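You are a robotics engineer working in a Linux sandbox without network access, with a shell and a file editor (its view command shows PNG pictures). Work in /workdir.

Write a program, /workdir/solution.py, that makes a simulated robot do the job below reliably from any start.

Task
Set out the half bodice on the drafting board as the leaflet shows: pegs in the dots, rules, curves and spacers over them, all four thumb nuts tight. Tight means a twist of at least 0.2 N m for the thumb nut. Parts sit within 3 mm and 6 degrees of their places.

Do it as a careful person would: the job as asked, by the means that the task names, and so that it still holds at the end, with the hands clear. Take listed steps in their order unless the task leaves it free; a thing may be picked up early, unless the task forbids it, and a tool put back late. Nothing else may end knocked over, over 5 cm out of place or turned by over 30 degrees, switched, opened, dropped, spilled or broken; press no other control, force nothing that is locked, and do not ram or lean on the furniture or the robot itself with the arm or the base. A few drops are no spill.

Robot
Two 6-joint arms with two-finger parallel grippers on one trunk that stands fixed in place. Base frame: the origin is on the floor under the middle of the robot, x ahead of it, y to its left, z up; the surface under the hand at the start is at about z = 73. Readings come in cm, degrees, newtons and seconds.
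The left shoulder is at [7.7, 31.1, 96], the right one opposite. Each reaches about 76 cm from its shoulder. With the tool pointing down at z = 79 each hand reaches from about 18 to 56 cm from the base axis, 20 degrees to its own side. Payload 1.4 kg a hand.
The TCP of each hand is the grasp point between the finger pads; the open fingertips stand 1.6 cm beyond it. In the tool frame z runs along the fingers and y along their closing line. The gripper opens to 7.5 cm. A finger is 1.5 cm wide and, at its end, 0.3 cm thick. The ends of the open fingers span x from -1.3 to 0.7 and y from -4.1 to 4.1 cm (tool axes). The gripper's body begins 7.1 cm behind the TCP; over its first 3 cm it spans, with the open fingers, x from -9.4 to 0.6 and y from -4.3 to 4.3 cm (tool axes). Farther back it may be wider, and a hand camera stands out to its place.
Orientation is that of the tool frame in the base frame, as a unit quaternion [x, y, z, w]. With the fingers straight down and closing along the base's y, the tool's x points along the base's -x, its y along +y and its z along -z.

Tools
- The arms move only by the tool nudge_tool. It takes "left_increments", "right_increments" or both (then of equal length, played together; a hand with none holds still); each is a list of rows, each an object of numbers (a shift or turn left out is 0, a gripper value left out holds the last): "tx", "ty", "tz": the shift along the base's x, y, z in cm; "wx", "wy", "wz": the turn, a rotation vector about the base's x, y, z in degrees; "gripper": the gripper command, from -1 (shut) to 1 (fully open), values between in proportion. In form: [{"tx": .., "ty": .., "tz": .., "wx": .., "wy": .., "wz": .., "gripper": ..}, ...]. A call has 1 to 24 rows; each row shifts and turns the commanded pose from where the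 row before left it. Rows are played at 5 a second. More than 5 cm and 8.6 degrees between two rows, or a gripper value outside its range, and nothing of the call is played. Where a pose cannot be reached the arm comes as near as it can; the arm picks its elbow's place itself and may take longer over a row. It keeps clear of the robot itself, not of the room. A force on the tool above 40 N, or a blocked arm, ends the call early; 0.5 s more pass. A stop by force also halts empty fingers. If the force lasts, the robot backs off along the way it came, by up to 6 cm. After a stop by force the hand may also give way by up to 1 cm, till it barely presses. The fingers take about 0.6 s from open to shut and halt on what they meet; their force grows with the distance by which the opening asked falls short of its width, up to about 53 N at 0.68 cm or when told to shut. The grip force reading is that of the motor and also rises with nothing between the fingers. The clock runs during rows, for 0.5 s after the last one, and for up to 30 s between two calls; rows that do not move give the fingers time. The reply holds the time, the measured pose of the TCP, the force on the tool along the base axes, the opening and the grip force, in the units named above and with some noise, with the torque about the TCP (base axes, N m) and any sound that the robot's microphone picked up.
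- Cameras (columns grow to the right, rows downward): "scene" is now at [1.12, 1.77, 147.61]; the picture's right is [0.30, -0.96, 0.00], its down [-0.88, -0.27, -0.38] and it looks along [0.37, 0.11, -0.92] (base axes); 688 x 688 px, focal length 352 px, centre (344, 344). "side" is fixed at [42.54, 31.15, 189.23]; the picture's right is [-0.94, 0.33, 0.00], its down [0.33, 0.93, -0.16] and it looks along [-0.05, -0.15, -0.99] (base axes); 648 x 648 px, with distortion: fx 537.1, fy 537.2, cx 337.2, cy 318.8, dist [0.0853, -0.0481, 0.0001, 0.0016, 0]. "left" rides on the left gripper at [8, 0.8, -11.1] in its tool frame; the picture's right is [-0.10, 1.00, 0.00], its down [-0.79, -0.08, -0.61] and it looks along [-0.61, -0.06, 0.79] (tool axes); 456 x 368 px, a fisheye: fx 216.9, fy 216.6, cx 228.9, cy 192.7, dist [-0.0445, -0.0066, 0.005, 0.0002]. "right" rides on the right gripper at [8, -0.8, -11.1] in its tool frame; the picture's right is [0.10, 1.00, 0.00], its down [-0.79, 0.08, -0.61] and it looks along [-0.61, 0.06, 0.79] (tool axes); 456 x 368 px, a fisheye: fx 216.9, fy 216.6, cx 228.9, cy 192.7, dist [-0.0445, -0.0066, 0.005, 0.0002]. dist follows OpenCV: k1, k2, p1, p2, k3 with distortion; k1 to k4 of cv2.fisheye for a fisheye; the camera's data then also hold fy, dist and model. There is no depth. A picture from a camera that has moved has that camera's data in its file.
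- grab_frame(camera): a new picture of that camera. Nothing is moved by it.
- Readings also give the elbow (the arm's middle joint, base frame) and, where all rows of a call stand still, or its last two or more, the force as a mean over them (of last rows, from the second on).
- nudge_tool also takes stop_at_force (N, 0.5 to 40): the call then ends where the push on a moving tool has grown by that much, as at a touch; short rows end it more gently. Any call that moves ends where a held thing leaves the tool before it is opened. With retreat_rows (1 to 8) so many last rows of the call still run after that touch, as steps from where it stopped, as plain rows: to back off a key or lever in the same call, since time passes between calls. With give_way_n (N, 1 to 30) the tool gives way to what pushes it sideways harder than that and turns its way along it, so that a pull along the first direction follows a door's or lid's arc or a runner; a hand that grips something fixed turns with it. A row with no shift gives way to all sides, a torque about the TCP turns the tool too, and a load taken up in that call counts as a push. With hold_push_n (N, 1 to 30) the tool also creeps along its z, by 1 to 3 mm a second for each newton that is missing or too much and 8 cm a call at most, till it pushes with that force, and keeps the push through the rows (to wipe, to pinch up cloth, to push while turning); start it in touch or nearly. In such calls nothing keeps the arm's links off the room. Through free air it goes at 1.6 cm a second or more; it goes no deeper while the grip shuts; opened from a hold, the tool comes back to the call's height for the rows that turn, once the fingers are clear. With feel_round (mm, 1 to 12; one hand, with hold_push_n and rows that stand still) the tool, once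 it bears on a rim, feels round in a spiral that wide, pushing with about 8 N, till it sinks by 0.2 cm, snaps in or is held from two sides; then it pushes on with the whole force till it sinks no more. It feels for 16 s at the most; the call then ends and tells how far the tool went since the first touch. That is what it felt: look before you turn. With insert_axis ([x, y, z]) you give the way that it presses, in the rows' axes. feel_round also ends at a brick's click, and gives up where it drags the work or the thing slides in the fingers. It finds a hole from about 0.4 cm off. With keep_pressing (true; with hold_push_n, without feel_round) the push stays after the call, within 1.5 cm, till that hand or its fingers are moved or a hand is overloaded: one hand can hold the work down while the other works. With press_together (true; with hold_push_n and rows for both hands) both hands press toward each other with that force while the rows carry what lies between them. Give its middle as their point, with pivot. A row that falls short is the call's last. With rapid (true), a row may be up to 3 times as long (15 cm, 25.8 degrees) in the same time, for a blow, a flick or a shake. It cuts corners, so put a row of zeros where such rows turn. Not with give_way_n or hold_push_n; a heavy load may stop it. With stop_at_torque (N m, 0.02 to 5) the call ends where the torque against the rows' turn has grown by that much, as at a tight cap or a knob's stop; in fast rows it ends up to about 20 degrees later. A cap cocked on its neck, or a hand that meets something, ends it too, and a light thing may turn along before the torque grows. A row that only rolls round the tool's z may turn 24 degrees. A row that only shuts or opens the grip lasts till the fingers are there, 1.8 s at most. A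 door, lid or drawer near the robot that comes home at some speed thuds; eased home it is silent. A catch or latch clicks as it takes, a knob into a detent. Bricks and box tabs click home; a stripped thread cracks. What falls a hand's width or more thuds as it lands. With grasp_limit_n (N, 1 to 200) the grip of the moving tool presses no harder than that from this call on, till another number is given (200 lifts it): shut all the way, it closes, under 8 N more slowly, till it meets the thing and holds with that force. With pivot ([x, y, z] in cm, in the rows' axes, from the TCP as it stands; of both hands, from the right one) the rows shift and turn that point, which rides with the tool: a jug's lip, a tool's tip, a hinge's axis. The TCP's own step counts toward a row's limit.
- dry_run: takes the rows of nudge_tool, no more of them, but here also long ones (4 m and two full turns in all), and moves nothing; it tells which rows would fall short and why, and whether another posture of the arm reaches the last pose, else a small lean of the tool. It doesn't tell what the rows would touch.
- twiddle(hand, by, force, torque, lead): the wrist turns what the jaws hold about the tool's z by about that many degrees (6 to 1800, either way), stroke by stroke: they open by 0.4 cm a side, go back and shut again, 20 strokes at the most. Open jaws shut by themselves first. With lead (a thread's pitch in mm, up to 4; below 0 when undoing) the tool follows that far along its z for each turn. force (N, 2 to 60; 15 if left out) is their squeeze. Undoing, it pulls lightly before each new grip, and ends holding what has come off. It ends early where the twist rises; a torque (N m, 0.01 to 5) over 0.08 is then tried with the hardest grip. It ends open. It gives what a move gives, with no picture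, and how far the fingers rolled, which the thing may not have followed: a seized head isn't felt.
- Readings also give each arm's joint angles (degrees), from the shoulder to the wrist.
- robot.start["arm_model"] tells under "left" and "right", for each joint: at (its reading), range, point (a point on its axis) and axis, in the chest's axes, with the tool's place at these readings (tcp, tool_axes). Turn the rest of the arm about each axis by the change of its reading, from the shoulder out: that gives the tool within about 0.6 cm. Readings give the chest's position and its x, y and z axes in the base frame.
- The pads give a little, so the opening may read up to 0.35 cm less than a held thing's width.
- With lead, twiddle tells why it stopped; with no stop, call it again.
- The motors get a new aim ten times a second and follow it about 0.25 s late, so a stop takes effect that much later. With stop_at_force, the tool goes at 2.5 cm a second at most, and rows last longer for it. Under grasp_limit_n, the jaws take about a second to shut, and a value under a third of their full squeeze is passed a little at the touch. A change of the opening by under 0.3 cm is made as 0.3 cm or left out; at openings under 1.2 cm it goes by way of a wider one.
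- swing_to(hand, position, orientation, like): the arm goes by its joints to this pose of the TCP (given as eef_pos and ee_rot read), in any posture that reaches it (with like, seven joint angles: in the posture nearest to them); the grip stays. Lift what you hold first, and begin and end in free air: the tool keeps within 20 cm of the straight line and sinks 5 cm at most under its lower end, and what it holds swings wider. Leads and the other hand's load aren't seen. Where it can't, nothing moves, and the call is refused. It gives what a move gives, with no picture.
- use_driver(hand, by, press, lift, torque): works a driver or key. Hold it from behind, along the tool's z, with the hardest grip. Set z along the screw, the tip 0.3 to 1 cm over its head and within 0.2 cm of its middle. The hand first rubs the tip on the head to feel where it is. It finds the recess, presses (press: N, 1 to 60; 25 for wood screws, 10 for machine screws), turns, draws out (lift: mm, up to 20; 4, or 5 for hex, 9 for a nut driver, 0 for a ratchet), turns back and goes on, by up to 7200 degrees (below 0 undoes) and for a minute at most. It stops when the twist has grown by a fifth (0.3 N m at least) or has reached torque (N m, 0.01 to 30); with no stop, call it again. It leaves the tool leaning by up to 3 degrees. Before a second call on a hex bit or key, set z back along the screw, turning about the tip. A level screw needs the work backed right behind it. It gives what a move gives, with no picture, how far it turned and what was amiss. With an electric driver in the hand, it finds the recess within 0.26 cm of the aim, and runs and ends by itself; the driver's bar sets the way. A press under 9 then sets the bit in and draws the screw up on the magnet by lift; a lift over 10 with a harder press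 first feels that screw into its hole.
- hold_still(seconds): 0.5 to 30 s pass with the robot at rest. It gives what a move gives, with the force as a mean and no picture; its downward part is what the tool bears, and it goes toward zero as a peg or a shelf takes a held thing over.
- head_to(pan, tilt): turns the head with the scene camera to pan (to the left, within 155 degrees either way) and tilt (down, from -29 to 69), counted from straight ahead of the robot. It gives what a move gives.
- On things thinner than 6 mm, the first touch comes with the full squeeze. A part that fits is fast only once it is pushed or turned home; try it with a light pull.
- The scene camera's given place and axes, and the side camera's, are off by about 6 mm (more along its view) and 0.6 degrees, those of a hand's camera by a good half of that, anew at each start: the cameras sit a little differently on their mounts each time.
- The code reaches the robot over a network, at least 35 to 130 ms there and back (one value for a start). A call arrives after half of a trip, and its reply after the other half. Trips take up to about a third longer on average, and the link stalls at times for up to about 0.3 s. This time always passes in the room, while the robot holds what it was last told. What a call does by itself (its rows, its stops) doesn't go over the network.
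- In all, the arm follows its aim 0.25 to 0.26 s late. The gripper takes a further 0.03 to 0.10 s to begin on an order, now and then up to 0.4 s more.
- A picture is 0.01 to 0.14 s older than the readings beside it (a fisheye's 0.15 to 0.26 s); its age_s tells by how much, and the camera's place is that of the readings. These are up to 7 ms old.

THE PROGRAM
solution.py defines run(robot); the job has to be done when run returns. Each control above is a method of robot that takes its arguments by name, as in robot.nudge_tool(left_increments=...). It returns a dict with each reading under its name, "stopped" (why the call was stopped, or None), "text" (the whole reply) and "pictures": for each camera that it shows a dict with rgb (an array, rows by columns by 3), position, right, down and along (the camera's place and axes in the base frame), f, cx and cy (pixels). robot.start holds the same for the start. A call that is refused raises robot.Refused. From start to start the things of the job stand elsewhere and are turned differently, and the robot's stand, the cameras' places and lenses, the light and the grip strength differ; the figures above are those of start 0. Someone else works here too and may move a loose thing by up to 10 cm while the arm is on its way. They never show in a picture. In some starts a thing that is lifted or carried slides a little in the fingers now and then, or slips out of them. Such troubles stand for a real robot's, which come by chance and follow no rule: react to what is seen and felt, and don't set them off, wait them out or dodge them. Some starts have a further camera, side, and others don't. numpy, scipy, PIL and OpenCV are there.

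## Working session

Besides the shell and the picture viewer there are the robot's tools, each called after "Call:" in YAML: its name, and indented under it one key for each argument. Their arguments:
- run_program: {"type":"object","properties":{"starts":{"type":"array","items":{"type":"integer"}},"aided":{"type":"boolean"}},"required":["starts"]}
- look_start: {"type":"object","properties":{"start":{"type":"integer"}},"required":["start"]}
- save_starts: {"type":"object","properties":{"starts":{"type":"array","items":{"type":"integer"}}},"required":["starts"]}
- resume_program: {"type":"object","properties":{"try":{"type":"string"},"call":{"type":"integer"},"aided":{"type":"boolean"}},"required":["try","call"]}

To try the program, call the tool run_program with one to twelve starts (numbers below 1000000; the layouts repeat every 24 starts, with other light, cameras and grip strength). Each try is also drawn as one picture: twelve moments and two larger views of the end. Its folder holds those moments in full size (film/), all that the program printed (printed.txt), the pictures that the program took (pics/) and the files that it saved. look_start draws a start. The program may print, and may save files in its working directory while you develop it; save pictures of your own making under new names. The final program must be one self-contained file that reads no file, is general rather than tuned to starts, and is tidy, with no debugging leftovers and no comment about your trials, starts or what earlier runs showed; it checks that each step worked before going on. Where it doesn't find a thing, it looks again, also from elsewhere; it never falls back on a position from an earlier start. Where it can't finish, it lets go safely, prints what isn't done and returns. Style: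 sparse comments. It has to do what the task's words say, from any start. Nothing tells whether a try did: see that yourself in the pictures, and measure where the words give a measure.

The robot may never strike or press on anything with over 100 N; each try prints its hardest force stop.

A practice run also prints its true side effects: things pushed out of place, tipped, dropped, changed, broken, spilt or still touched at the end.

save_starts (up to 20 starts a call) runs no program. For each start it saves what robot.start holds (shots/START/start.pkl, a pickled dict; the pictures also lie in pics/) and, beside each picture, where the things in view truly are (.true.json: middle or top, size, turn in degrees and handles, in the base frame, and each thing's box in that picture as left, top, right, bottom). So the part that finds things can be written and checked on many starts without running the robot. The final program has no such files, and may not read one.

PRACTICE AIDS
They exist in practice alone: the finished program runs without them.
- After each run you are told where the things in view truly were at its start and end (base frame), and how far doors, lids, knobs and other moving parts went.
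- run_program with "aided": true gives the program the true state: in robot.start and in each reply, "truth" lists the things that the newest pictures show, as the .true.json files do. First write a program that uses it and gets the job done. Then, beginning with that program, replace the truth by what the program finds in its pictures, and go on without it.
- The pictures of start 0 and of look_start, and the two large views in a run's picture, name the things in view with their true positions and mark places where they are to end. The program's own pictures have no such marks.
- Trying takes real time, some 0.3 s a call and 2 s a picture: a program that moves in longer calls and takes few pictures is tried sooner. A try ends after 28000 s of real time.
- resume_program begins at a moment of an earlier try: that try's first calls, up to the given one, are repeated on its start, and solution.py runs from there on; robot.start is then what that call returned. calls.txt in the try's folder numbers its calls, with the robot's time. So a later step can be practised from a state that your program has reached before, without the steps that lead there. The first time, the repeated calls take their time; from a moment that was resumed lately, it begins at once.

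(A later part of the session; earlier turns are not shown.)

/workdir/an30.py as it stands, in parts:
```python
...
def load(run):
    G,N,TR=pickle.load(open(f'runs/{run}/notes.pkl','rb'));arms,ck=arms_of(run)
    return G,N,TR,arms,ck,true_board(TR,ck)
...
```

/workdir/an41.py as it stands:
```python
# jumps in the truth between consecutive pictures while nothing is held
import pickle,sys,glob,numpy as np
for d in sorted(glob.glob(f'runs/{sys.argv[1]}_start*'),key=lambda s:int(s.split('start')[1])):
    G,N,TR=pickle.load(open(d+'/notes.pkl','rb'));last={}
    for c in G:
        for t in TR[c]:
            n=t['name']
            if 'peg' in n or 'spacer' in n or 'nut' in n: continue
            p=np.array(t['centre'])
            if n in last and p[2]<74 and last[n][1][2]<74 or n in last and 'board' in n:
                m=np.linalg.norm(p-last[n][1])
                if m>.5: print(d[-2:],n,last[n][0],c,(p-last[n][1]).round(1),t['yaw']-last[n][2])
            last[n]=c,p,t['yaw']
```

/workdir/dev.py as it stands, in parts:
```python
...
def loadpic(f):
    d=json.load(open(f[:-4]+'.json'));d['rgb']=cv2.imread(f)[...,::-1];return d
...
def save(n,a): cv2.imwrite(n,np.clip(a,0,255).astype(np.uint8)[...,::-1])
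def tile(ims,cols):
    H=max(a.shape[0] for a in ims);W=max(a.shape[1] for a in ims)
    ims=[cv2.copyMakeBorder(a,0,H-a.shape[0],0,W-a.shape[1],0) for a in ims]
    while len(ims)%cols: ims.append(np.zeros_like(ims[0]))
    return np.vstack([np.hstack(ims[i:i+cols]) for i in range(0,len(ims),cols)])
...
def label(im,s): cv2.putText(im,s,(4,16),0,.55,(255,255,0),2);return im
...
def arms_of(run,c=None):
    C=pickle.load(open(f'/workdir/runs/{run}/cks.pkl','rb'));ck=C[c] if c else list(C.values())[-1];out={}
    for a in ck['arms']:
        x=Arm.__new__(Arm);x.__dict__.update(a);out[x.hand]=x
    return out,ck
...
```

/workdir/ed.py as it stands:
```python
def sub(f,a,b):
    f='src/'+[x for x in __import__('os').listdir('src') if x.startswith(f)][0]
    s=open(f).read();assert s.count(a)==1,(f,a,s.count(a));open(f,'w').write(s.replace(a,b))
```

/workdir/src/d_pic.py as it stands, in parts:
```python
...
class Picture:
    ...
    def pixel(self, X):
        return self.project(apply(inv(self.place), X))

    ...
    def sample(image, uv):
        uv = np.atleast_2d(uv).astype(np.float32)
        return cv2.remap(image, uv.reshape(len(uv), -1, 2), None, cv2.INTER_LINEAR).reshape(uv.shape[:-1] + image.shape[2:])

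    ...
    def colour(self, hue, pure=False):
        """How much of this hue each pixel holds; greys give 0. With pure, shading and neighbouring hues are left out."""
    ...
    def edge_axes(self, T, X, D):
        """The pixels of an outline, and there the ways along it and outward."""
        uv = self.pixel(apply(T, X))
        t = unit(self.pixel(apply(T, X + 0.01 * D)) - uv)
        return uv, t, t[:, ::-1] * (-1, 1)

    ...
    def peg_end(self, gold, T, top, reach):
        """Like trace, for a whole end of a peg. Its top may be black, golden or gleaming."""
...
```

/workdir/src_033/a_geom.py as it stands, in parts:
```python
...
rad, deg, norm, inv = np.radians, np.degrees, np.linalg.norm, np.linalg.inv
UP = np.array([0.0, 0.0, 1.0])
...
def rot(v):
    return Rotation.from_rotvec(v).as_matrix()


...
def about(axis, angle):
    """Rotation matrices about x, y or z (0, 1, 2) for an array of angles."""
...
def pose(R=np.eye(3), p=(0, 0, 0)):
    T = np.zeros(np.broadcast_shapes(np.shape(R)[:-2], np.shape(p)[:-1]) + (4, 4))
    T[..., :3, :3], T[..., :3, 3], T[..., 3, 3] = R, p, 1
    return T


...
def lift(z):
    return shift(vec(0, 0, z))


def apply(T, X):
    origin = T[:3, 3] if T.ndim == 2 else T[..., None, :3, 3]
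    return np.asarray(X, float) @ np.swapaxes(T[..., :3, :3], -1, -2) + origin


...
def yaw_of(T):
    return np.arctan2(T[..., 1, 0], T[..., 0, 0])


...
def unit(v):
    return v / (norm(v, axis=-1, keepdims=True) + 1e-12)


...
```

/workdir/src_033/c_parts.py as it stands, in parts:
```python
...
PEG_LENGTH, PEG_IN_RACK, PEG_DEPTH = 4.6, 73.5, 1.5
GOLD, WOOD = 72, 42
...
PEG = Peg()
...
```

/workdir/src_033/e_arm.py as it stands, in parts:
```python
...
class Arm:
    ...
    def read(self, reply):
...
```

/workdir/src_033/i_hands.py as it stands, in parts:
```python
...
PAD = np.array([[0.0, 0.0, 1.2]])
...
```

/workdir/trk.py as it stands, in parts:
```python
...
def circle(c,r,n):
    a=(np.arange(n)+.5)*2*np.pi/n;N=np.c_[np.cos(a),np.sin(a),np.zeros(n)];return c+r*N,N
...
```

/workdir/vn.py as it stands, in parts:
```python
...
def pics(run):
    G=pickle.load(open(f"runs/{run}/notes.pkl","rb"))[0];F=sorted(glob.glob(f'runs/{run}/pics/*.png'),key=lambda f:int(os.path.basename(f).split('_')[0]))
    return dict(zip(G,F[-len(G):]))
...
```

View /workdir/v/a.png

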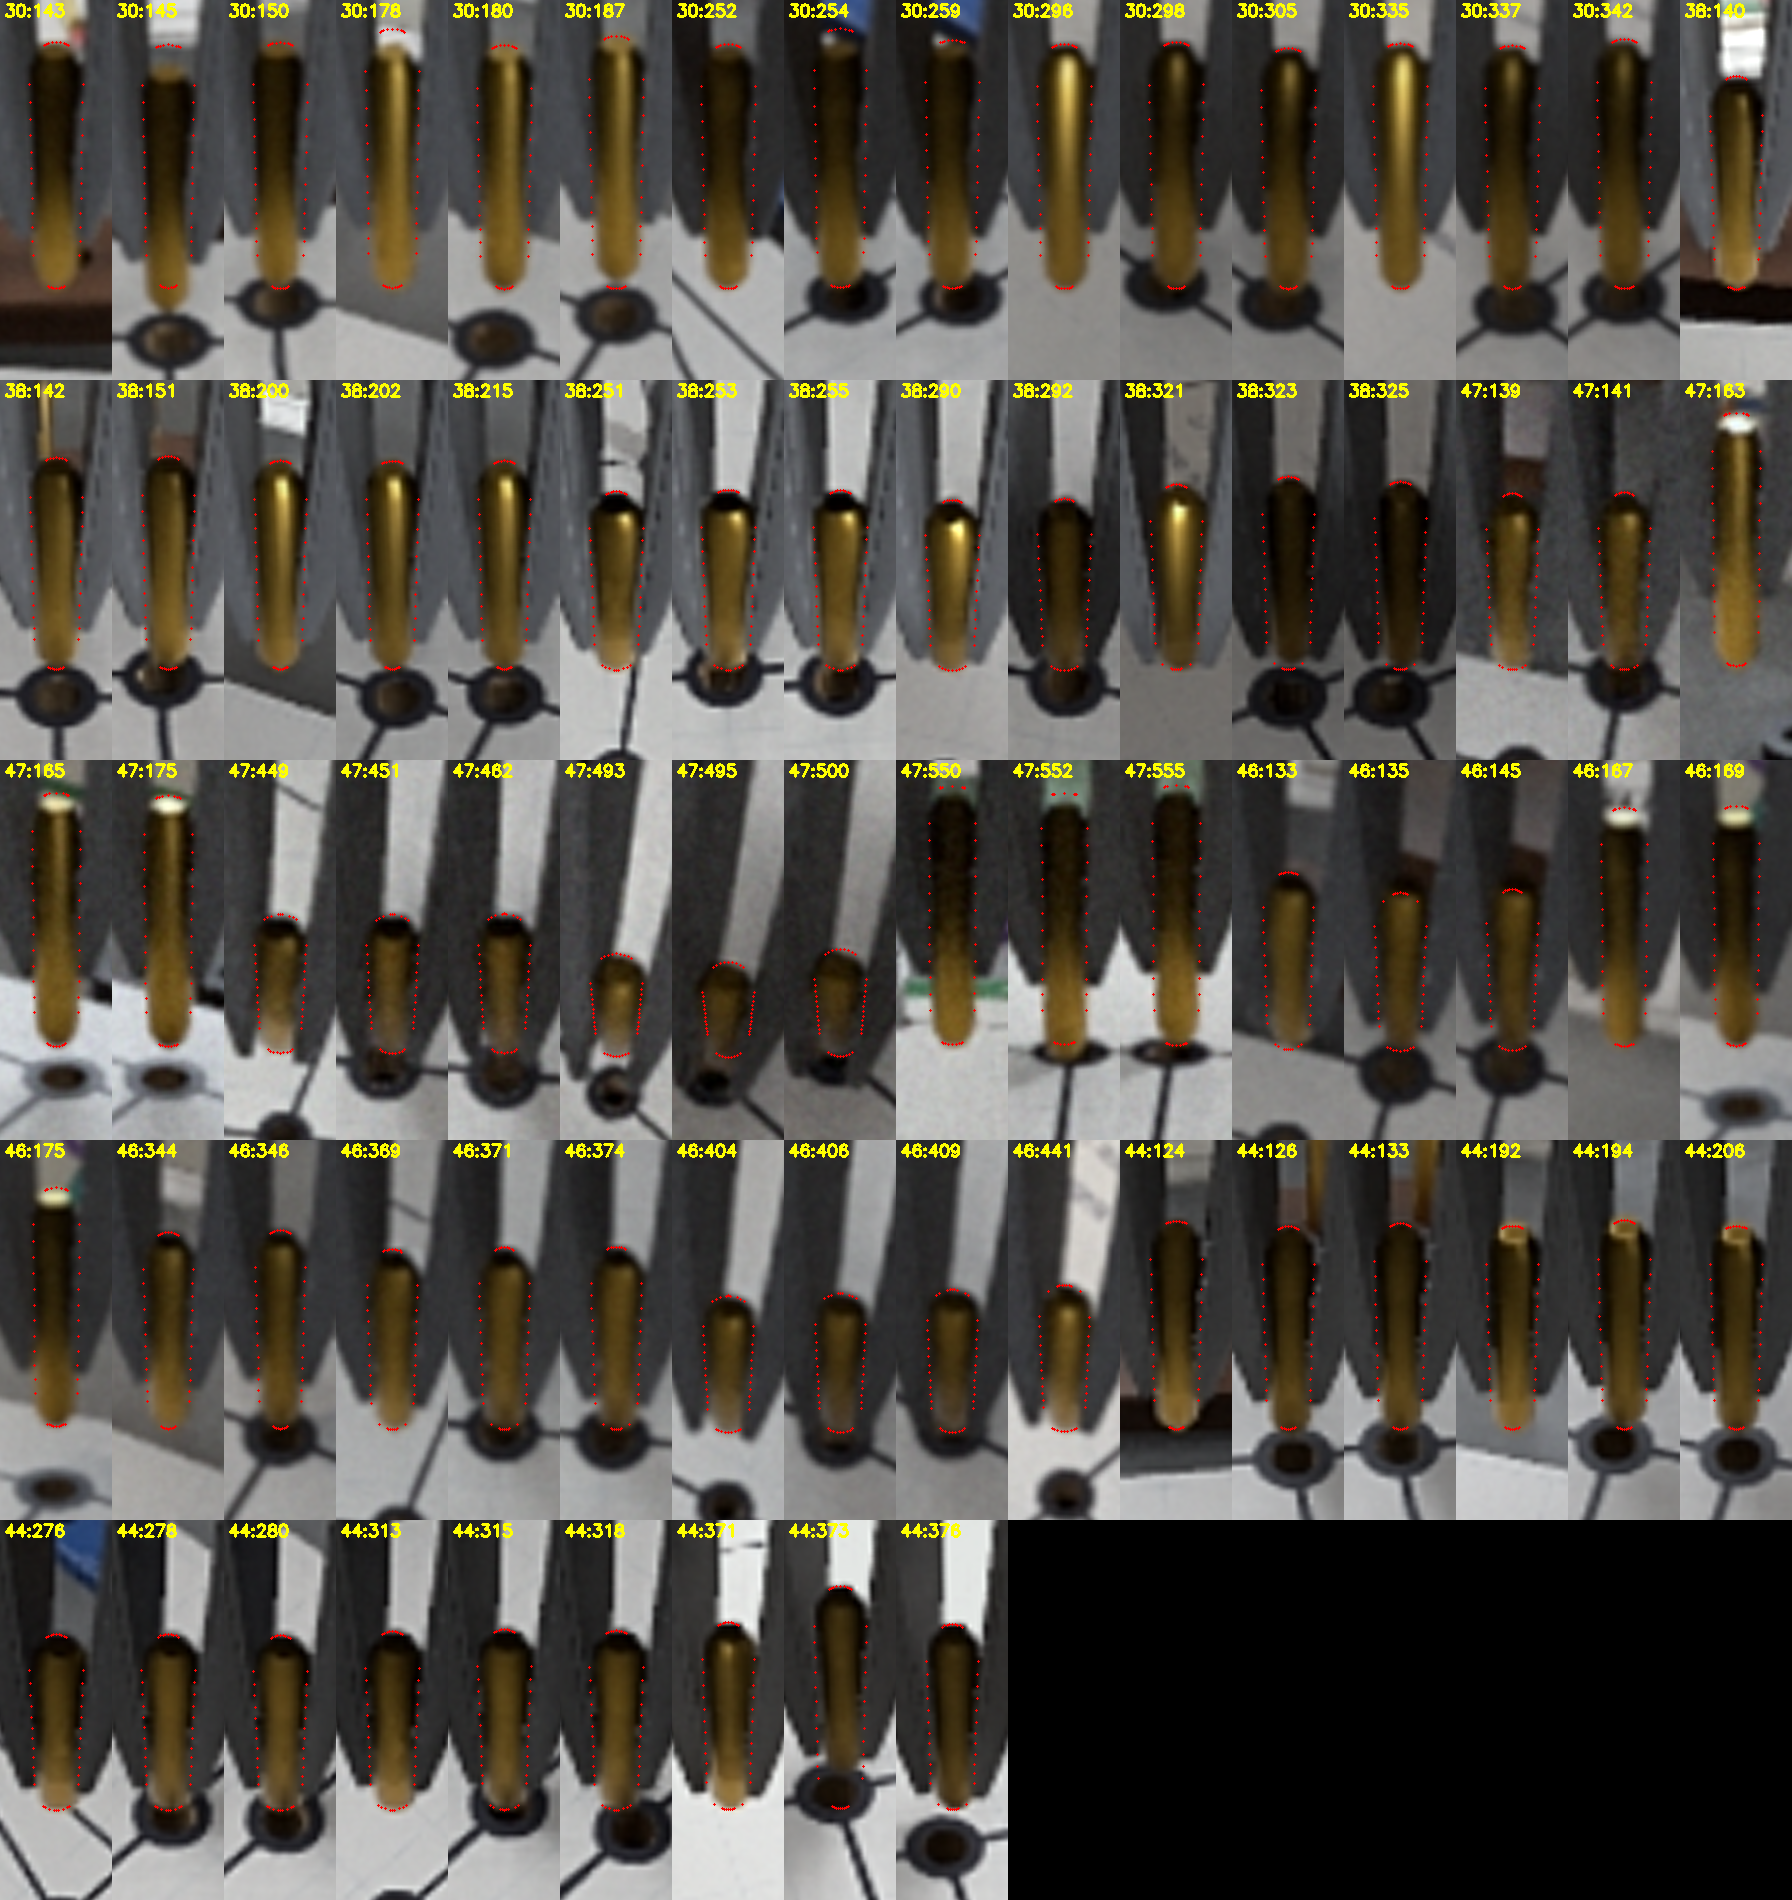

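```bash
cd /workdir && cp src_033/d_pic.py src/d_pic.py && cat > e1.py <<'EOF'
from ed import sub
sub('d','''    def fit(self, start,''','''    def peg_end(self, T, ahead, top):
        """How far along ahead an end of a peg lies from where T has it. The top may be black, golden or gleaming."""
        X, D = PEG.end(apply(inv(T), self.place[:3, 3]), top)
        uv, _, n = self.edge_axes(T, X, D)
        way, middle = n[4], self.pixel(apply(T, PEG_LENGTH / 2 * UP))
        s = np.arange(-0.6 * norm(uv[4] - middle), 14, 0.2)
        at = uv + s[:, None, None] * way
        gold = self.sample(self.colour(GOLD, True), at[:, 2:7]).mean(1)
        last = s[np.cumsum(np.minimum(gold, 0.3) - np.clip(0.25 * gold[:15].mean(), 0.05, 0.14)).argmax()]
        cap = top * 2 * norm(uv[4] - self.pixel(apply(T, PEG_LENGTH * UP)))

        def change(at):
            step = norm(self.sample(self.rgb, at - 0.8 * n) - self.sample(self.rgb, at + 0.8 * n), axis=2)
            return (step / (step + 40)).mean(1)

        nearness = np.exp(-((s - last) / 3) ** 2)
        score = change(at) * nearness + top * 0.5 * (change(at) + change(at - cap * way)) * np.exp(-((s - cap - last) / 2) ** 2)
        return s[score.argmax()] / ((self.pixel(apply(T, X[4]) + 0.1 * ahead) - uv[4]) @ way * 10)

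    def fit(self, start,''')
EOF
python3 e1.py && cat > an44.py <<'EOF'
from vn import *
import re
ims=[]
for run in sys.argv[2:]:
    run='033_start'+run;G,N,TR=pickle.load(open(f'runs/{run}/notes.pkl','rb'));P=pics(run);arms,ck=arms_of(run)
    L=open(f'runs/{run}/notes.txt').read();H={n[1]:n for n in N if n[0]=='held' and n[4]=='peg'}
    for b in L.split('PLAN ')[1:]:
        out=[]
        for m in list(map(int,re.findall(r'held #(\d+) peg',b.split(' dip ')[0])))[:4]:
            tag,m,place,op,name,T=H[m]
            p=Picture(loadpic(P[m]));p.place=place;tool=place@inv(arms['left' if 'left' in P[m] else 'right'].mount)
            base=pose(about(2,yaw_of(tool)),apply(tool,PAD)[0]);F=lift(.2)@T;ahead=base[:3,0]
            for _ in range(2):
                tip,top=(p.peg_end(F,ahead,e) for e in (0,1))
                F=pose(rot(base[:3,1]*(top-tip)/4.6)@F[:3,:3],F[:3,3]+tip*ahead)
            tr=[t['tilt'] for t in TR[m] if 'peg' in t['name'] and norm(np.array(t['centre'])-apply(F,2.3*UP))<3]
            E=inv(tool)@F
            out.append('%d: %.1f %.1f %s'%(m,E[0,3]*10,deg((inv(base)@F)[0,2]),tr))
            a,b=p.pixel(apply(F,[(0,0,0),(0,0,4.6)]));way=unit(a-b);n=way[::-1]*(-1,1)
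            s=np.arange(-70,20,1/3);c=np.arange(-12,12,1/3)
            uv=(a+s[:,None,None]*way+c[:,None]*n).astype(np.float32)
            im=cv2.remap(p.rgb,uv,None,cv2.INTER_CUBIC);im*=230/np.percentile(p.rgb,98);eye=apply(inv(F),place[:3,3])
            for x in p.pixel(apply(F,np.vstack([PEG.end(eye,0)[0][::2],PEG.end(eye,1)[0][::2]]))):
                cv2.circle(im,(int(((x-a)@n+12)*3+.5),int(((x-a)@way+70)*3+.5)),1,(255,0,0),-1)
            ims.append(label(im,'%d'%m))
        if out: print(run[-2:],' | '.join(out))
save('v/a.png',tile(ims[:125],25))
EOF
python3 an44.py 1 30 38 47 46 44 34 37 39 40 41 42 45
```

```text
30 143: 7.1 -2.5 [1] | 145: 7.8 -3.4 [2] | 150: 13.8 -11.5 [2] | 154: 15.3 -14.6 [2]
30 178: 9.6 -6.7 [1] | 180: 8.8 1.3 [1] | 187: 8.2 0.9 [0] | 200: 8.6 0.1 [0]
30 252: 6.9 0.6 [0] | 254: 8.5 -6.2 [1] | 259: 10.8 -8.8 [1]
30 296: 8.6 0.8 [1] | 298: 10.0 -1.1 [1] | 305: 16.8 -12.5 [1]
30 335: 8.7 0.2 [0] | 337: 17.7 -15.2 [0] | 342: 16.6 -12.4 [0]
38 140: 5.6 -1.3 [0] | 142: 5.0 -2.5 [2] | 151: 11.3 -9.0 [1] | 155: 12.1 -10.5 [1]
38 200: 2.7 -1.8 [0] | 202: 2.7 0.5 [2] | 215: 9.5 -10.2 [1]
38 251: 0.6 -1.6 [0] | 253: 4.3 -4.9 [1] | 255: 7.6 -8.7 [1]
38 290: -1.8 2.4 [2] | 292: 5.7 -6.5 [3]
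38 321: -3.6 6.6 [7] | 323: -3.9 7.6 [7] | 325: -3.8 7.4 [7] | 330: -3.9 8.3 [8]
47 139: -0.3 -0.3 [0] | 141: 6.4 -8.9 [0]
47 163: 13.0 3.4 [6] | 165: 11.8 5.2 [7] | 175: 11.7 1.7 [7] | 180: 12.0 5.6 [7]
47 449: -6.5 2.6 [1] | 451: -1.3 -5.6 [1] | 462: 2.6 -10.3 [2]
47 493: -11.7 1.2 [1] | 495: -6.9 -3.4 [2] | 500: -11.7 2.3 [1] | 502: -11.4 2.1 [1]
47 550: 12.4 -6.5 [7] | 552: 16.0 -0.8 [6] | 555: 14.3 -11.3 [7] | 558: 14.0 -6.6 [6]
46 133: 0.9 -0.0 [0] | 135: 10.1 -7.4 [2] | 145: 8.7 -8.9 [1]
46 167: 7.5 4.6 [7] | 169: 7.1 3.1 [8] | 175: 6.8 3.6 [8]
46 344: 5.1 0.0 [0] | 346: 10.9 -7.4 [0]
46 369: 1.6 -0.8 [2] | 371: 5.9 -6.4 [1] | 374: 7.7 -6.6 [1] | 380: 8.9 -9.9 [0]
46 404: -6.2 1.0 [0] | 406: -2.5 -2.9 [0] | 409: -3.6 -1.3 [1] | 412: -0.8 -3.6 [2]
46 441: -4.6 -1.8 [3] | 443: -0.0 -5.5 [1] | 456: 0.4 -5.7 [1] | 462: -0.8 -4.5 [1]
44 124: 3.7 -1.5 [0] | 126: 11.7 -12.0 [2] | 133: 10.4 -10.1 [1] | 136: 11.4 -11.6 [1]
44 192: 3.8 -1.2 [1] | 194: 11.9 -10.6 [0] | 206: 13.4 -13.1 [1] | 213: 13.0 -12.5 [1]
44 276: 0.3 0.9 [0] | 278: 4.8 -4.4 [1] | 280: 5.9 -5.8 [1]
44 313: 0.8 0.5 [0] | 315: 1.7 0.3 [1] | 318: 1.2 1.9 [1] | 326: 1.5 -0.9 [1]
44 371: -1.6 7.4 [7] | 373: 7.5 -4.0 [7] | 376: -1.9 9.0 [8] | 381: -1.9 8.9 [8]
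34 137: 2.0 -1.8 [0] | 139: 9.0 -8.9 [2] | 141: 8.3 -8.2 [1]
34 165: 0.1 0.4 [0] | 167: 6.6 -7.9 [1] | 177: 5.5 -6.5 [1] | 183: 4.8 -5.6 [0]
34 206: -0.5 0.5 [1] | 208: 0.4 -0.8 [0] | 221: 4.1 -4.3 [0]
34 269: -0.7 0.4 [0] | 271: -0.1 0.3 [0] | 273: 0.3 -0.0 [1]
34 315: -7.4 3.6 [3] | 317: 1.0 -6.1 [4]
37 138: 9.4 -0.0 [0] | 140: 9.4 -41.9 [1] | 144: 16.1 -49.1 [0] | 146: 10.3 -44.3 [0]
37 168: 7.6 -11.8 [1] | 170: 13.7 -10.8 [1] | 183: 17.7 5.3 [2] | 194: 15.0 8.3 [1]
37 217: 8.4 -1.3 [1] | 219: 10.5 -44.3 [1] | 222: 10.7 -46.7 [2] | 227: 10.6 -45.9 [2]
37 254: -0.1 1.9 [0] | 256: 1.6 0.6 [0] | 264: 1.5 0.9 [1]
37 286: 6.8 -0.5 [0] | 288: 8.3 -3.2 [0] | 291: 10.6 -4.7 [2]
39 135: 0.9 -0.7 [0] | 137: 2.1 -1.4 [1] | 141: 6.3 -6.7 [1]
39 167: -0.7 -0.1 [0] | 169: 0.5 -1.3 [0] | 180: 0.0 -0.5 [1] | 183: -0.0 -0.2 [1]
39 209: -11.0 1.8 [0] | 211: -12.4 5.3 [1] | 224: -8.2 -0.4 [1]
39 292: -11.2 1.6 [0] | 294: -10.9 2.8 [2] | 298: -10.8 2.4 [1] | 301: -10.9 2.9 [2]
39 343: -10.0 1.0 [0] | 345: -9.1 1.8 [2]
40 134: 0.2 -9.8 [1] | 136: 5.3 -11.6 [1] | 144: 1.1 -0.5 [1] | 147: 1.2 -5.7 [1]
40 169: -0.4 0.4 [0] | 171: 9.0 -10.7 [2] | 174: 7.0 -8.3 [1] | 176: 5.4 -6.3 [1]
40 200: -0.9 0.2 [0] | 202: 0.4 -0.3 [1] | 205: 6.3 -7.6 [2] | 218: -0.9 3.5 [4]
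40 248: -0.9 0.8 [0] | 250: 0.3 0.0 [0] | 253: 5.4 -6.4 [1] | 258: 5.9 -7.1 [1]
40 281: 0.3 -0.7 [1] | 283: 1.5 -0.4 [0] | 285: 1.9 -0.4 [1] | 298: 1.6 -0.4 [0]
41 127: 0.7 -0.1 [0] | 129: 1.6 0.4 [2] | 136: 9.3 -10.0 [2] | 138: 8.2 -7.8 [2]
41 168: 0.1 4.5 [1] | 170: 0.1 0.9 [1]
41 209: 0.9 0.4 [0] | 211: 1.7 0.4 [1] | 213: 1.3 1.4 [1] | 216: 1.5 1.3 [2]
41 245: -0.2 1.0 [0] | 247: 1.2 -0.7 [1] | 255: 0.9 -0.5 [1]
41 279: -2.1 -0.3 [0] | 281: 3.3 -6.1 [1] | 286: -0.3 -1.6 [1]
42 127: -0.2 -20.3 [1] | 129: 5.9 -8.1 [1] | 131: 5.8 -7.8 [1]
42 153: -0.9 4.0 [1] | 155: 6.8 -9.4 [1] | 158: 5.4 -2.7 [0]
42 181: 0.1 -0.4 [0] | 183: 5.3 -5.7 [1] | 185: 1.0 0.3 [2]
42 216: -0.3 1.1 [1] | 218: 1.2 -0.8 [1] | 222: 0.7 -0.1 [1]
42 248: 0.2 0.4 [0] | 250: 1.1 0.7 [0] | 253: 1.3 0.6 [1]
45 129: 1.8 -14.1 [0] | 131: 8.2 -8.2 [1] | 133: 7.9 -7.9 [1]
45 155: 0.4 -0.4 [0] | 157: 8.5 -10.2 [1]
45 180: 0.2 5.0 [0] | 182: 1.1 -0.4 [1] | 195: 1.3 -0.1 [1] | 198: 1.5 0.2 [1]
45 232: 2.2 0.4 [0] | 234: 7.3 -6.1 [1] | 239: 9.5 -9.0 [1] | 241: 7.2 -5.9 [1]
45 273: 0.6 0.6 [0] | 275: 7.3 -7.5 [1] | 277: 8.0 -8.5 [1] | 281: 1.6 0.9 [1]
```

View /workdir/v/a.png

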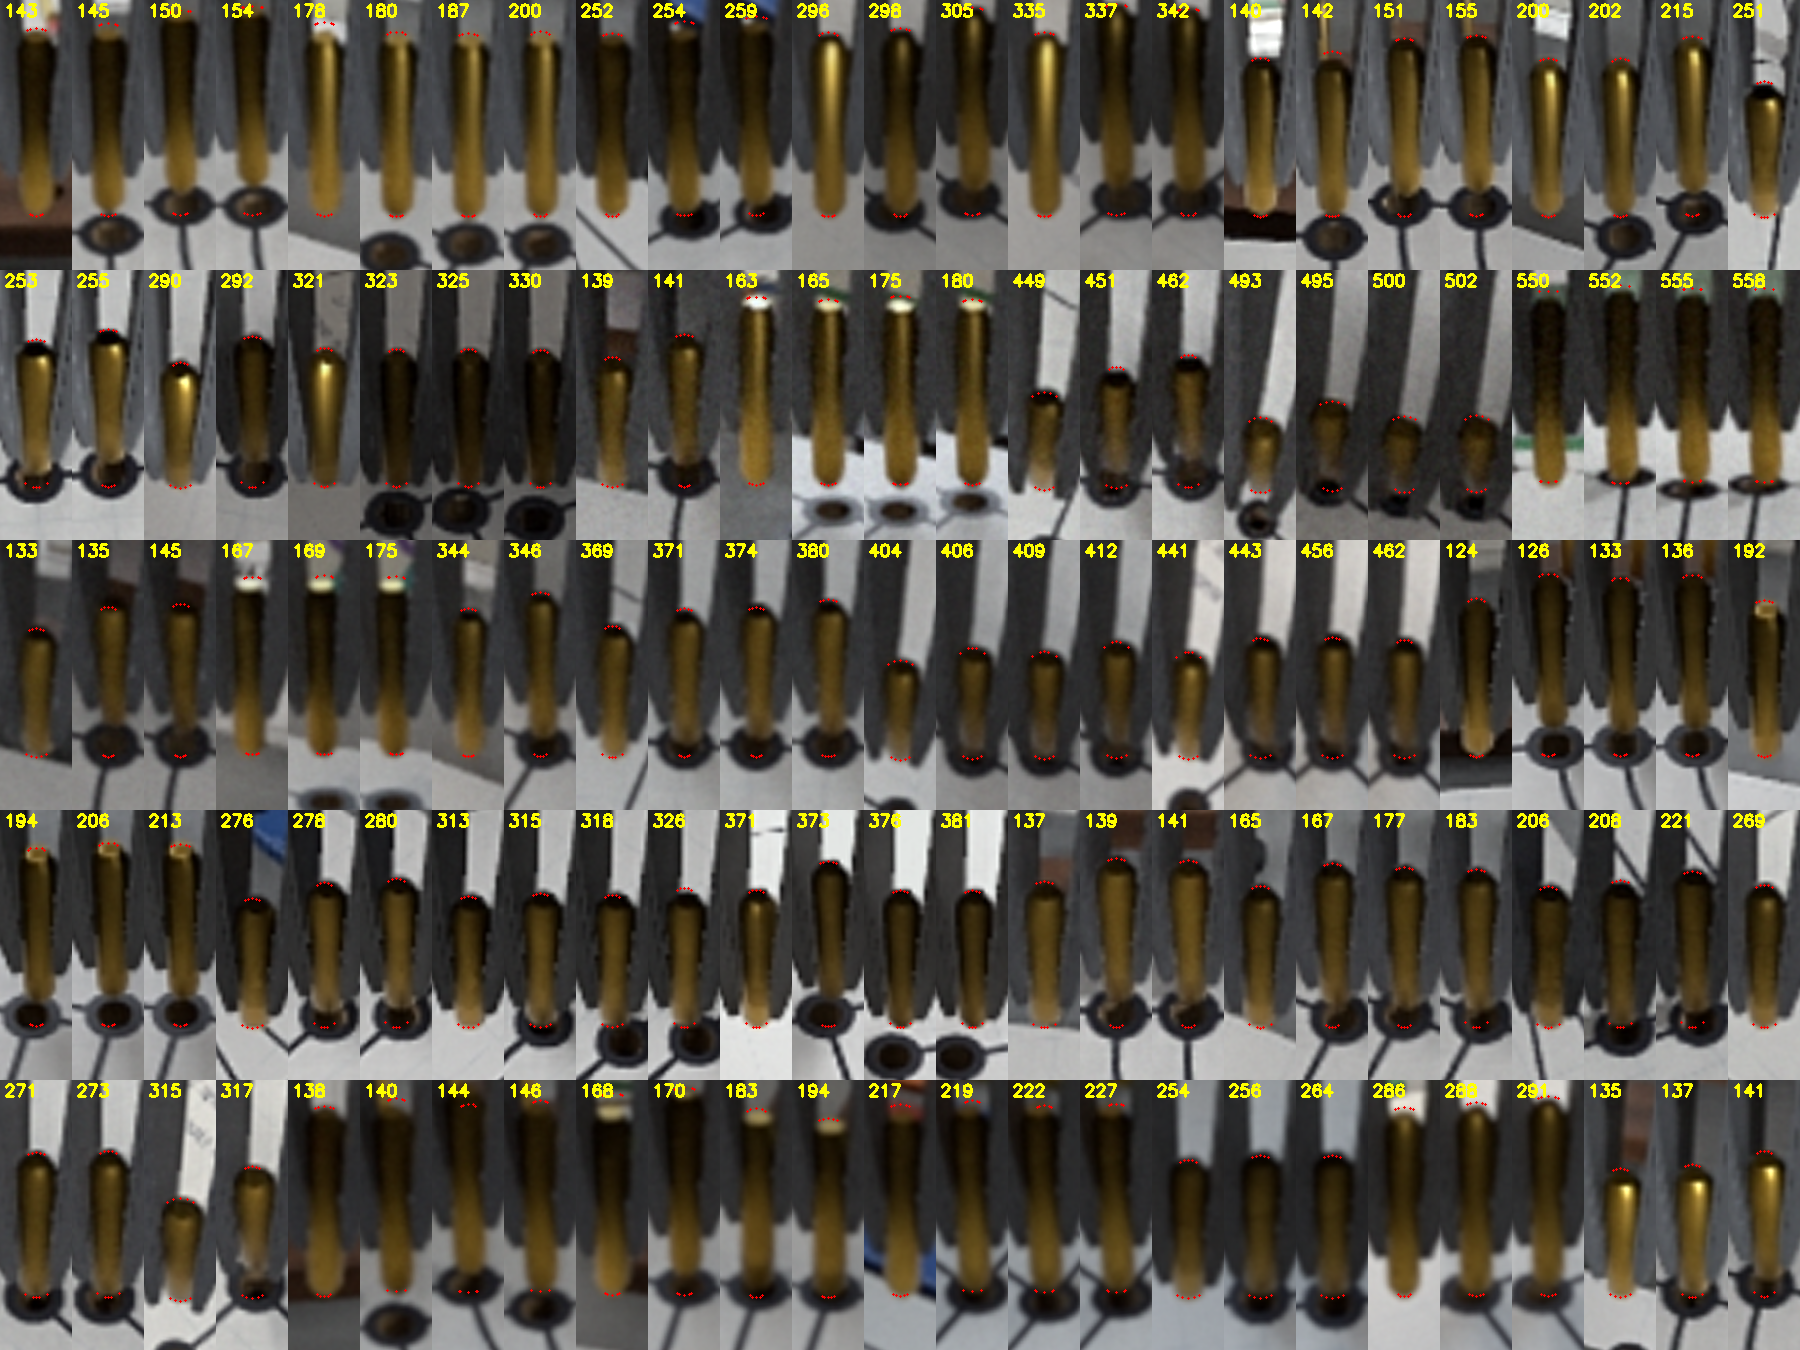

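```bash
cd /workdir && grep -h -B2 -A2 SHORT runs/033_start{34,39,42}/notes.txt | cut -c1-420 | head -70; grep -c SHORT runs/033_*/notes.txt
```

```text
c376 t694 w772 down 0.05 [-0.28 -0.6 ] [-0.08  0.09 -0.05] [-1.6, 0.2, 9.6]
c377 t694 w773 TRUTH green [([21.7, 1.3, 75.8], 95.0, 4)]
c378 t696 w777 SHORT 0 25 ["left hand out of reach, approached as far as the arm can: row 8 (row 8: the arm would meet the robot's body; short by 0.8 cm and 2.0 degrees)", "left joints allow a turn about the tool's z of: [0.0, -150.0]"] [-60.  28. 121.  28.   6.  26.]
c379 t697 w778 SHORT 0 25 ["left hand out of reach, approached as far as the arm can: row 1 (row 1: the arm would meet the robot's body; short by 1.9 cm and 4.0 degrees)", "left joints allow a turn about the tool's z of: [0.0, -150.0]"] [-60.  28. 121.  28.   6.  26.]
c379 t697 w778 rocked 4 0.06 [-0.26 -1.13]
c380 t698 w780 SHORT 0 4 ["left hand out of reach, approached as far as the arm can: row 1 (row 1: the arm would meet the robot's body; short by 0.5 cm and 0.0 degrees)", "left joints allow a turn about the tool's z of: [0.0, -150.0]"] [-60.  28. 121.  27.   6.  26.]
c380 t698 w780 down 0.02 [-0.47 -1.29] [-0.29  0.12  0.25] [-1.4, 3.5, 9.4]
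c382 t700 w784 STOP stopped in row 1 (left hand): the arm was blocked (hand on something outside); the commanded pose is now the measured one
c382 t700 w784 SHORT 0 6 ["left joints allow a turn about the tool's z of: [0.0, -150.0]", 'stops so far: 1', 'stopped in row 1 (left hand): the arm was blocked (hand on something outside); the commanded pose is now the measured one'] [-60.  20. 117.  40.   7.  26.]
c384 t701 w787 confirm #384 green 0.87 118 True [-0.35 -0.99  0.43] [ 0.34  0.11 -0.1 ]
c384 t701 w787 TRUTH green [([21.7, 1.3, 75.6], 95.0, 0)]
--
c380 t632 w749 down 0.03 [ 0.59 -0.16] [ 0.07 -0.26 -0.  ] [0.3, 1.0, 7.7]
c381 t632 w750 TRUTH green [([20.5, 1.1, 75.8], 98.0, 7)]
c382 t634 w753 SHORT 0 25 ["left hand out of reach, approached as far as the arm can: row 7 (row 7: the arm would meet the robot's body; short by 0.8 cm and 2.0 degrees)", "left joints allow a turn about the tool's z of: [10.0, -140.0]"] [-62.  37. 106.  38.   9.  18.]
c383 t635 w754 SHORT 0 26 ["left hand out of reach, approached as far as the arm can: row 1 (row 1: the arm would meet the robot's body; short by 1.8 cm and 4.0 degrees)", "left joints allow a turn about the tool's z of: [10.0, -140.0]"] [-62.  37. 106.  38.  10.  18.]
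c383 t635 w754 rocked 4 0.05 [ 2.   -0.41]
c384 t636 w756 down -0.06 [ 1.89 -0.31] [-0.11 -0.5  -0.02] [-1.6, 7.0, 12.0]
c387 t640 w760 SHORT 0 2 ["left hand out of reach, approached as far as the arm can: row 1 (row 1: the arm would meet the robot's body; short by 1.2 cm and 1.0 degrees)", "left joints allow a turn about the tool's z of: [10.0, -140.0]"] [-62.  31. 104.  46.  12.  17.]
c388 t640 w761 confirm #388 green 0.81 74 True [ 1.24 -0.96 -0.74] [ 0.09 -0.07 -0.23]
c388 t640 w761 TRUTH green [([20.4, 1.0, 75.6], 98.0, 0)]
--
c841 t1386 w2004 down -0.03 [0.75 0.29] [ 0.12  0.09 -0.22] [-1.6, -0.1, 11.5]
c842 t1386 w2005 TRUTH pink [([21.9, 15.1, 77.4], -90.0, 2)]
c843 t1388 w2024 SHORT 0 25 ["left hand out of reach, approached as far as the arm can: row 8 (row 8: the arm would meet the robot's body; short by 1.0 cm and 2.0 degrees)", "left joints allow a turn about the tool's z of: [0.0, -190.0]"] [-45.  13. 140.  26.   2.  53.]
c843 t1388 w2024 rocked 4 -0.02 [-0.16 -1.84]
c844 t1389 w2036 down -0.14 [ 0.38 -1.21] [-0.17  0.4  -0.46] [-1.7, -2.6, 20.0]
c845 t1390 w2043 STOP stopped in row 2 (left hand): the force on the tool passed its limit at 41 N (the readings are from after the stop); the commanded pose is now the measured one
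c845 t1390 w2043 SHORT 0 4 ["left joints allow a turn about the tool's z of: [0.0, -190.0]", 'stops so far: 1, the hardest at 41 N', 'stopped in row 2 (left hand): the force on the tool passed its limit at 41 N (the readings are from after the stop); the commanded pose is now the measured one'] [-45.  14. 140.  26.   2.  54.]
c848 t1393 w2056 confirm #848 pink 0.80 73 True [-0.21 -1.58  0.47] [0.32 0.36 0.58]
c848 t1393 w2056 TRUTH pink [([21.7, 15.1, 77.2], -89.0, 0)]
--
c289 t506 w578 down 1.86 [-0.26 -2.8 ] [-0.07  0.3   0.26] [-1.6, 1.7, 11.7]
c290 t506 w579 TRUTH green [([21.0, 5.2, 77.7], -82.0, 8)]
c291 t508 w583 SHORT 0 25 ["left hand out of reach, approached as far as the arm can: row 8 (row 8: the arm would meet the robot's body; short by 0.6 cm and 2.0 degrees)", "left joints allow a turn about the tool's z of: [10.0, -150.0]"] [-58.  24. 121.  28.  11.  25.]
c292 t509 w585 SHORT 0 26 ["left hand out of reach, approached as far as the arm can: row 1 (row 1: the arm would meet the robot's body; short by 1.7 cm and 4.0 degrees)", "left joints allow a turn about the tool's z of: [10.0, -150.0]"] [-58.  25. 121.  27.  11.  25.]
c292 t509 w585 rocked 4 1.75 [ 1.91 -3.59]
c293 t510 w588 down 0.53 [ 1.45 -2.09] [-0.61  0.    0.19] [1.2, 1.7, 7.7]
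--
c295 t513 w595 down 0.10 [ 1.57 -1.59] [-0.57 -0.09  0.26] [1.3, 0.5, 13.7]
c297 t515 w598 STOP stopped in row 2 (left hand): the arm was blocked (hand on something outside); the commanded pose is now the measured one
c297 t515 w598 SHORT 0 6 ["left joints allow a turn about the tool's z of: [10.0, -150.0]", 'stops so far: 1', 'stopped in row 2 (left hand): the arm was blocked (hand on something outside); the commanded pose is now the measured one'] [-58.  20. 118.  36.  12.  24.]
c299 t516 w601 confirm #299 green 0.89 114 True [ 1.26 -0.94  0.13] [-0.1   0.05 -0.12]
c299 t516 w601 TRUTH green [([20.9, 5.1, 75.7], -82.0, 0)]
runs/033_start30/notes.txt:0
runs/033_start34/notes.txt:4
runs/033_start37/notes.txt:0
runs/033_start38/notes.txt:3
runs/033_start39/notes.txt:5
runs/033_start40/notes.txt:5
runs/033_start41/notes.txt:2
runs/033_start42/notes.txt:3
runs/033_start44/notes.txt:1
runs/033_start45/notes.txt:1
runs/033_start46/notes.txt:12
runs/033_start47/notes.txt:1
```

```bash
cd /workdir && python3 - <<'EOF'
import re,glob,collections,numpy as np
for tag in ('held','sight','confirm'):
    D=collections.defaultdict(list)
    for d in glob.glob('runs/033_start*'):
        for m in re.finditer(tag+r' #(\d+) (\w+) (\S+) (\S+)',open(d+'/notes.txt').read()): D[m[2]].append((float(m[3]),d[-2:]+':'+m[1]))
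    for k,v in D.items(): v.sort();print(tag,k,len(v),np.percentile([x[0] for x in v],[10,50]).round(2),v[:4])
EOF
```

```text
held peg 442 [0.53 0.68] [(0.32, '46:244'), (0.34, '46:250'), (0.37, '46:194'), (0.37, '46:226')]
held green 104 [0.31 0.7 ] [(0.23, '46:582'), (0.26, '46:679'), (0.27, '46:682'), (0.28, '46:591')]
held red 61 [0.89 0.97] [(0.84, '38:488'), (0.85, '38:490'), (0.85, '38:494'), (0.85, '38:511')]
held blue 46 [0.94 0.97] [(0.88, '34:448'), (0.9, '40:525'), (0.91, '34:439'), (0.92, '40:495')]
held spacer 122 [0.55 0.72] [(0.35, '44:650'), (0.45, '38:664'), (0.5, '38:667'), (0.51, '42:518')]
held orange 78 [0.88 0.97] [(0.68, '47:980'), (0.82, '47:1007'), (0.84, '45:591'), (0.84, '47:999')]
held yellow 41 [0.94 0.97] [(0.81, '45:661'), (0.86, '30:754'), (0.9, '47:1039'), (0.93, '42:641')]
held purple 52 [0.75 0.85] [(0.58, '45:702'), (0.62, '38:849'), (0.63, '45:734'), (0.72, '30:824')]
held pink 62 [0.88 0.96] [(0.63, '34:740'), (0.74, '39:799'), (0.76, '45:769'), (0.8, '45:767')]
held teal 13 [0.88 0.91] [(0.87, '34:824'), (0.88, '45:828'), (0.89, '37:771'), (0.89, '42:789')]
held nut 12 [0.84 0.89] [(0.79, '37:840'), (0.84, '37:856'), (0.87, '37:800'), (0.87, '37:843')]
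sight peg 144 [0.61 0.83] [(0.39, '41:266'), (0.43, '47:428'), (0.48, '30:237'), (0.48, '34:304')]
sight green 34 [0.76 0.87] [(0.0, '34:334'), (0.34, '46:480'), (0.6, '47:688'), (0.75, '46:898')]
sight red 28 [0.94 0.97] [(0.85, '38:474'), (0.92, '30:446'), (0.92, '30:449'), (0.95, '39:395')]
sight blue 24 [0.91 0.96] [(0.9, '34:426'), (0.9, '41:403'), (0.91, '42:378'), (0.92, '44:557')]
sight spacer 104 [0.72 0.8 ] [(0.0, '42:467'), (0.19, '42:541'), (0.61, '45:495'), (0.63, '38:627')]
sight orange 37 [0.86 0.98] [(0.0, '39:598'), (0.0, '39:601'), (0.68, '44:768'), (0.79, '45:538')]
sight yellow 23 [0.95 0.99] [(0.87, '40:678'), (0.93, '30:746'), (0.95, '37:575'), (0.96, '47:1027')]
sight purple 46 [0.84 0.96] [(0.0, '30:794'), (0.0, '30:797'), (0.79, '30:812'), (0.8, '39:722')]
sight pink 18 [0.86 0.91] [(0.8, '41:880'), (0.83, '30:883'), (0.87, '39:791'), (0.87, '39:814')]
sight teal 19 [0.87 0.95] [(0.82, '34:813'), (0.87, '42:800'), (0.87, '42:802'), (0.89, '42:805')]
sight nut 3 [0.85 0.87] [(0.85, '37:792'), (0.87, '37:787'), (0.95, '37:789')]
confirm peg 60 [0.84 0.92] [(0.6, '30:280'), (0.76, '40:230'), (0.76, '41:262'), (0.8, '42:229')]
confirm green 12 [0.8  0.88] [(0.76, '38:465'), (0.8, '41:328'), (0.8, '44:496'), (0.81, '39:388')]
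confirm red 12 [0.9  0.93] [(0.88, '40:465'), (0.9, '37:411'), (0.9, '39:448'), (0.91, '46:977')]
confirm blue 11 [0.87 0.92] [(0.85, '41:442'), (0.87, '37:443'), (0.88, '47:850'), (0.91, '34:461')]
confirm spacer 33 [0.49 0.64] [(0.42, '37:474'), (0.47, '38:680'), (0.47, '39:562'), (0.49, '34:491')]
confirm orange 11 [0.89 0.95] [(0.82, '45:646'), (0.89, '47:1021'), (0.91, '30:740'), (0.93, '39:648')]
confirm yellow 11 [0.92 0.95] [(0.91, '30:786'), (0.92, '45:688'), (0.94, '38:833'), (0.94, '39:715')]
confirm purple 10 [0.83 0.87] [(0.79, '40:792'), (0.83, '41:872'), (0.84, '38:894'), (0.85, '42:720')]
confirm pink 8 [0.78 0.82] [(0.76, '34:807'), (0.79, '37:718'), (0.8, '30:986'), (0.8, '39:848')]
confirm teal 3 [0.85 0.87] [(0.84, '45:843'), (0.87, '37:782'), (0.91, '42:827')]
confirm nut 1 [0.8 0.8] [(0.8, '37:891')]
```

```bash
cd /workdir && grep -h ' follow ' runs/03[13]_*/notes.txt | awk '{print $NF}' | sort | uniq -c | sort -k2 | tail -5; grep ' board .*None' runs/033_*/notes.txt | cut -c1-100 | head -30; cat runs/033_*/notes.txt | grep -c ' board #'; grep ' board #' runs/033_*/notes.txt | awk '{print $6,$7,$1,$5}' | sort -n | head -20;  grep ' board #' runs/033_*/notes.txt | awk '{print $7,$6,$1,$5}' | sort -n | head; python3 an41.py 033 2>&1 | tail -20; grep -h TROUBLE runs/033_*/notes.txt | cut -d' ' -f4- | sort | uniq -c
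```

```text
      1 [np.float64(0.008798759821915737)]
      1 [np.float64(0.010148986973604283)]
      1 [np.float64(0.022773479560241925)]
      1 [np.float64(0.032112400468322644)]
      1 [np.float64(0.06186860646343348)]
runs/033_start37/notes.txt:c802 t1350 w2134 board #802  1.00 10 moved None
runs/033_start37/notes.txt:c815 t1367 w2219 board #815  1.00 11 moved None
runs/033_start37/notes.txt:c818 t1370 w2222 board #818  1.00 10 moved None
runs/033_start37/notes.txt:c831 t1389 w2263 board #831  1.00 9 moved None
runs/033_start37/notes.txt:c834 t1392 w2269 board #834  1.00 9 moved None
runs/033_start37/notes.txt:c843 t1409 w2321 board #843  1.00 9 moved None
runs/033_start37/notes.txt:c859 t1431 w2410 board #859  1.00 8 moved None
runs/033_start37/notes.txt:c872 t1450 w2426 board #872  1.00 9 moved None
1033
0.57 59 runs/033_start39/notes.txt:c582 #582
0.57 60 runs/033_start39/notes.txt:c579 #579
0.57 60 runs/033_start39/notes.txt:c585 #585
0.63 74 runs/033_start39/notes.txt:c577 #577
0.67 45 runs/033_start34/notes.txt:c756 #756
0.67 79 runs/033_start47/notes.txt:c555 #555
0.68 46 runs/033_start34/notes.txt:c748 #748
0.69 82 runs/033_start47/notes.txt:c558 #558
0.70 47 runs/033_start34/notes.txt:c793 #793
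0.70 71 runs/033_start34/notes.txt:c664 #664
0.70 76 runs/033_start39/notes.txt:c554 #554
0.70 76 runs/033_start41/notes.txt:c542 #542
0.70 76 runs/033_start41/notes.txt:c550 #550
0.70 80 runs/033_start47/notes.txt:c552 #552
0.70 85 runs/033_start30/notes.txt:c254 #254
0.71 47 runs/033_start34/notes.txt:c746 #746
0.71 49 runs/033_start34/notes.txt:c772 #772
0.71 78 runs/033_start41/notes.txt:c540 #540
0.71 79 runs/033_start41/notes.txt:c548 #548
0.71 89 runs/033_start47/notes.txt:c575 #575
8 1.00 runs/033_start37/notes.txt:c859 #859
9 1.00 runs/033_start37/notes.txt:c831 #831
9 1.00 runs/033_start37/notes.txt:c834 #834
9 1.00 runs/033_start37/notes.txt:c843 #843
9 1.00 runs/033_start37/notes.txt:c872 #872
10 1.00 runs/033_start37/notes.txt:c802 #802
10 1.00 runs/033_start37/notes.txt:c818 #818
11 1.00 runs/033_start37/notes.txt:c815 #815
12 1.00 runs/033_start37/notes.txt:c812 #812
12 1.00 runs/033_start37/notes.txt:c856 #856
30 purple neckline curve 792 794 [-3.1 -5.8  0. ] 1.0
30 purple neckline curve 797 806 [ 0.3 -0.4  0. ] -1.0
34 green side seam rule 332 334 [-5.4  0.8  0. ] 0.0
39 orange waist line rule 596 598 [1.2 6.4 0. ] 0.0
44 orange waist line rule 759 768 [-0.5 -2.7  0. ] -1.0
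46 green side seam rule 478 480 [5.9 0.1 0. ] 0.0
     12  if not NT[1:] and (time.time()-W0>WALL or NT[0]>=TROUBLES): NT.append(1);raise Enough()
      1 TROUBLE the fingers came down on something beside the green
      1 TROUBLE the fingers came down on something beside the purple
      1 TROUBLE the fingers did not close on the orange
      1 TROUBLE the fingers did not close on the spacer
      1 TROUBLE the green does not go on
      1 TROUBLE the peg does not go on
```

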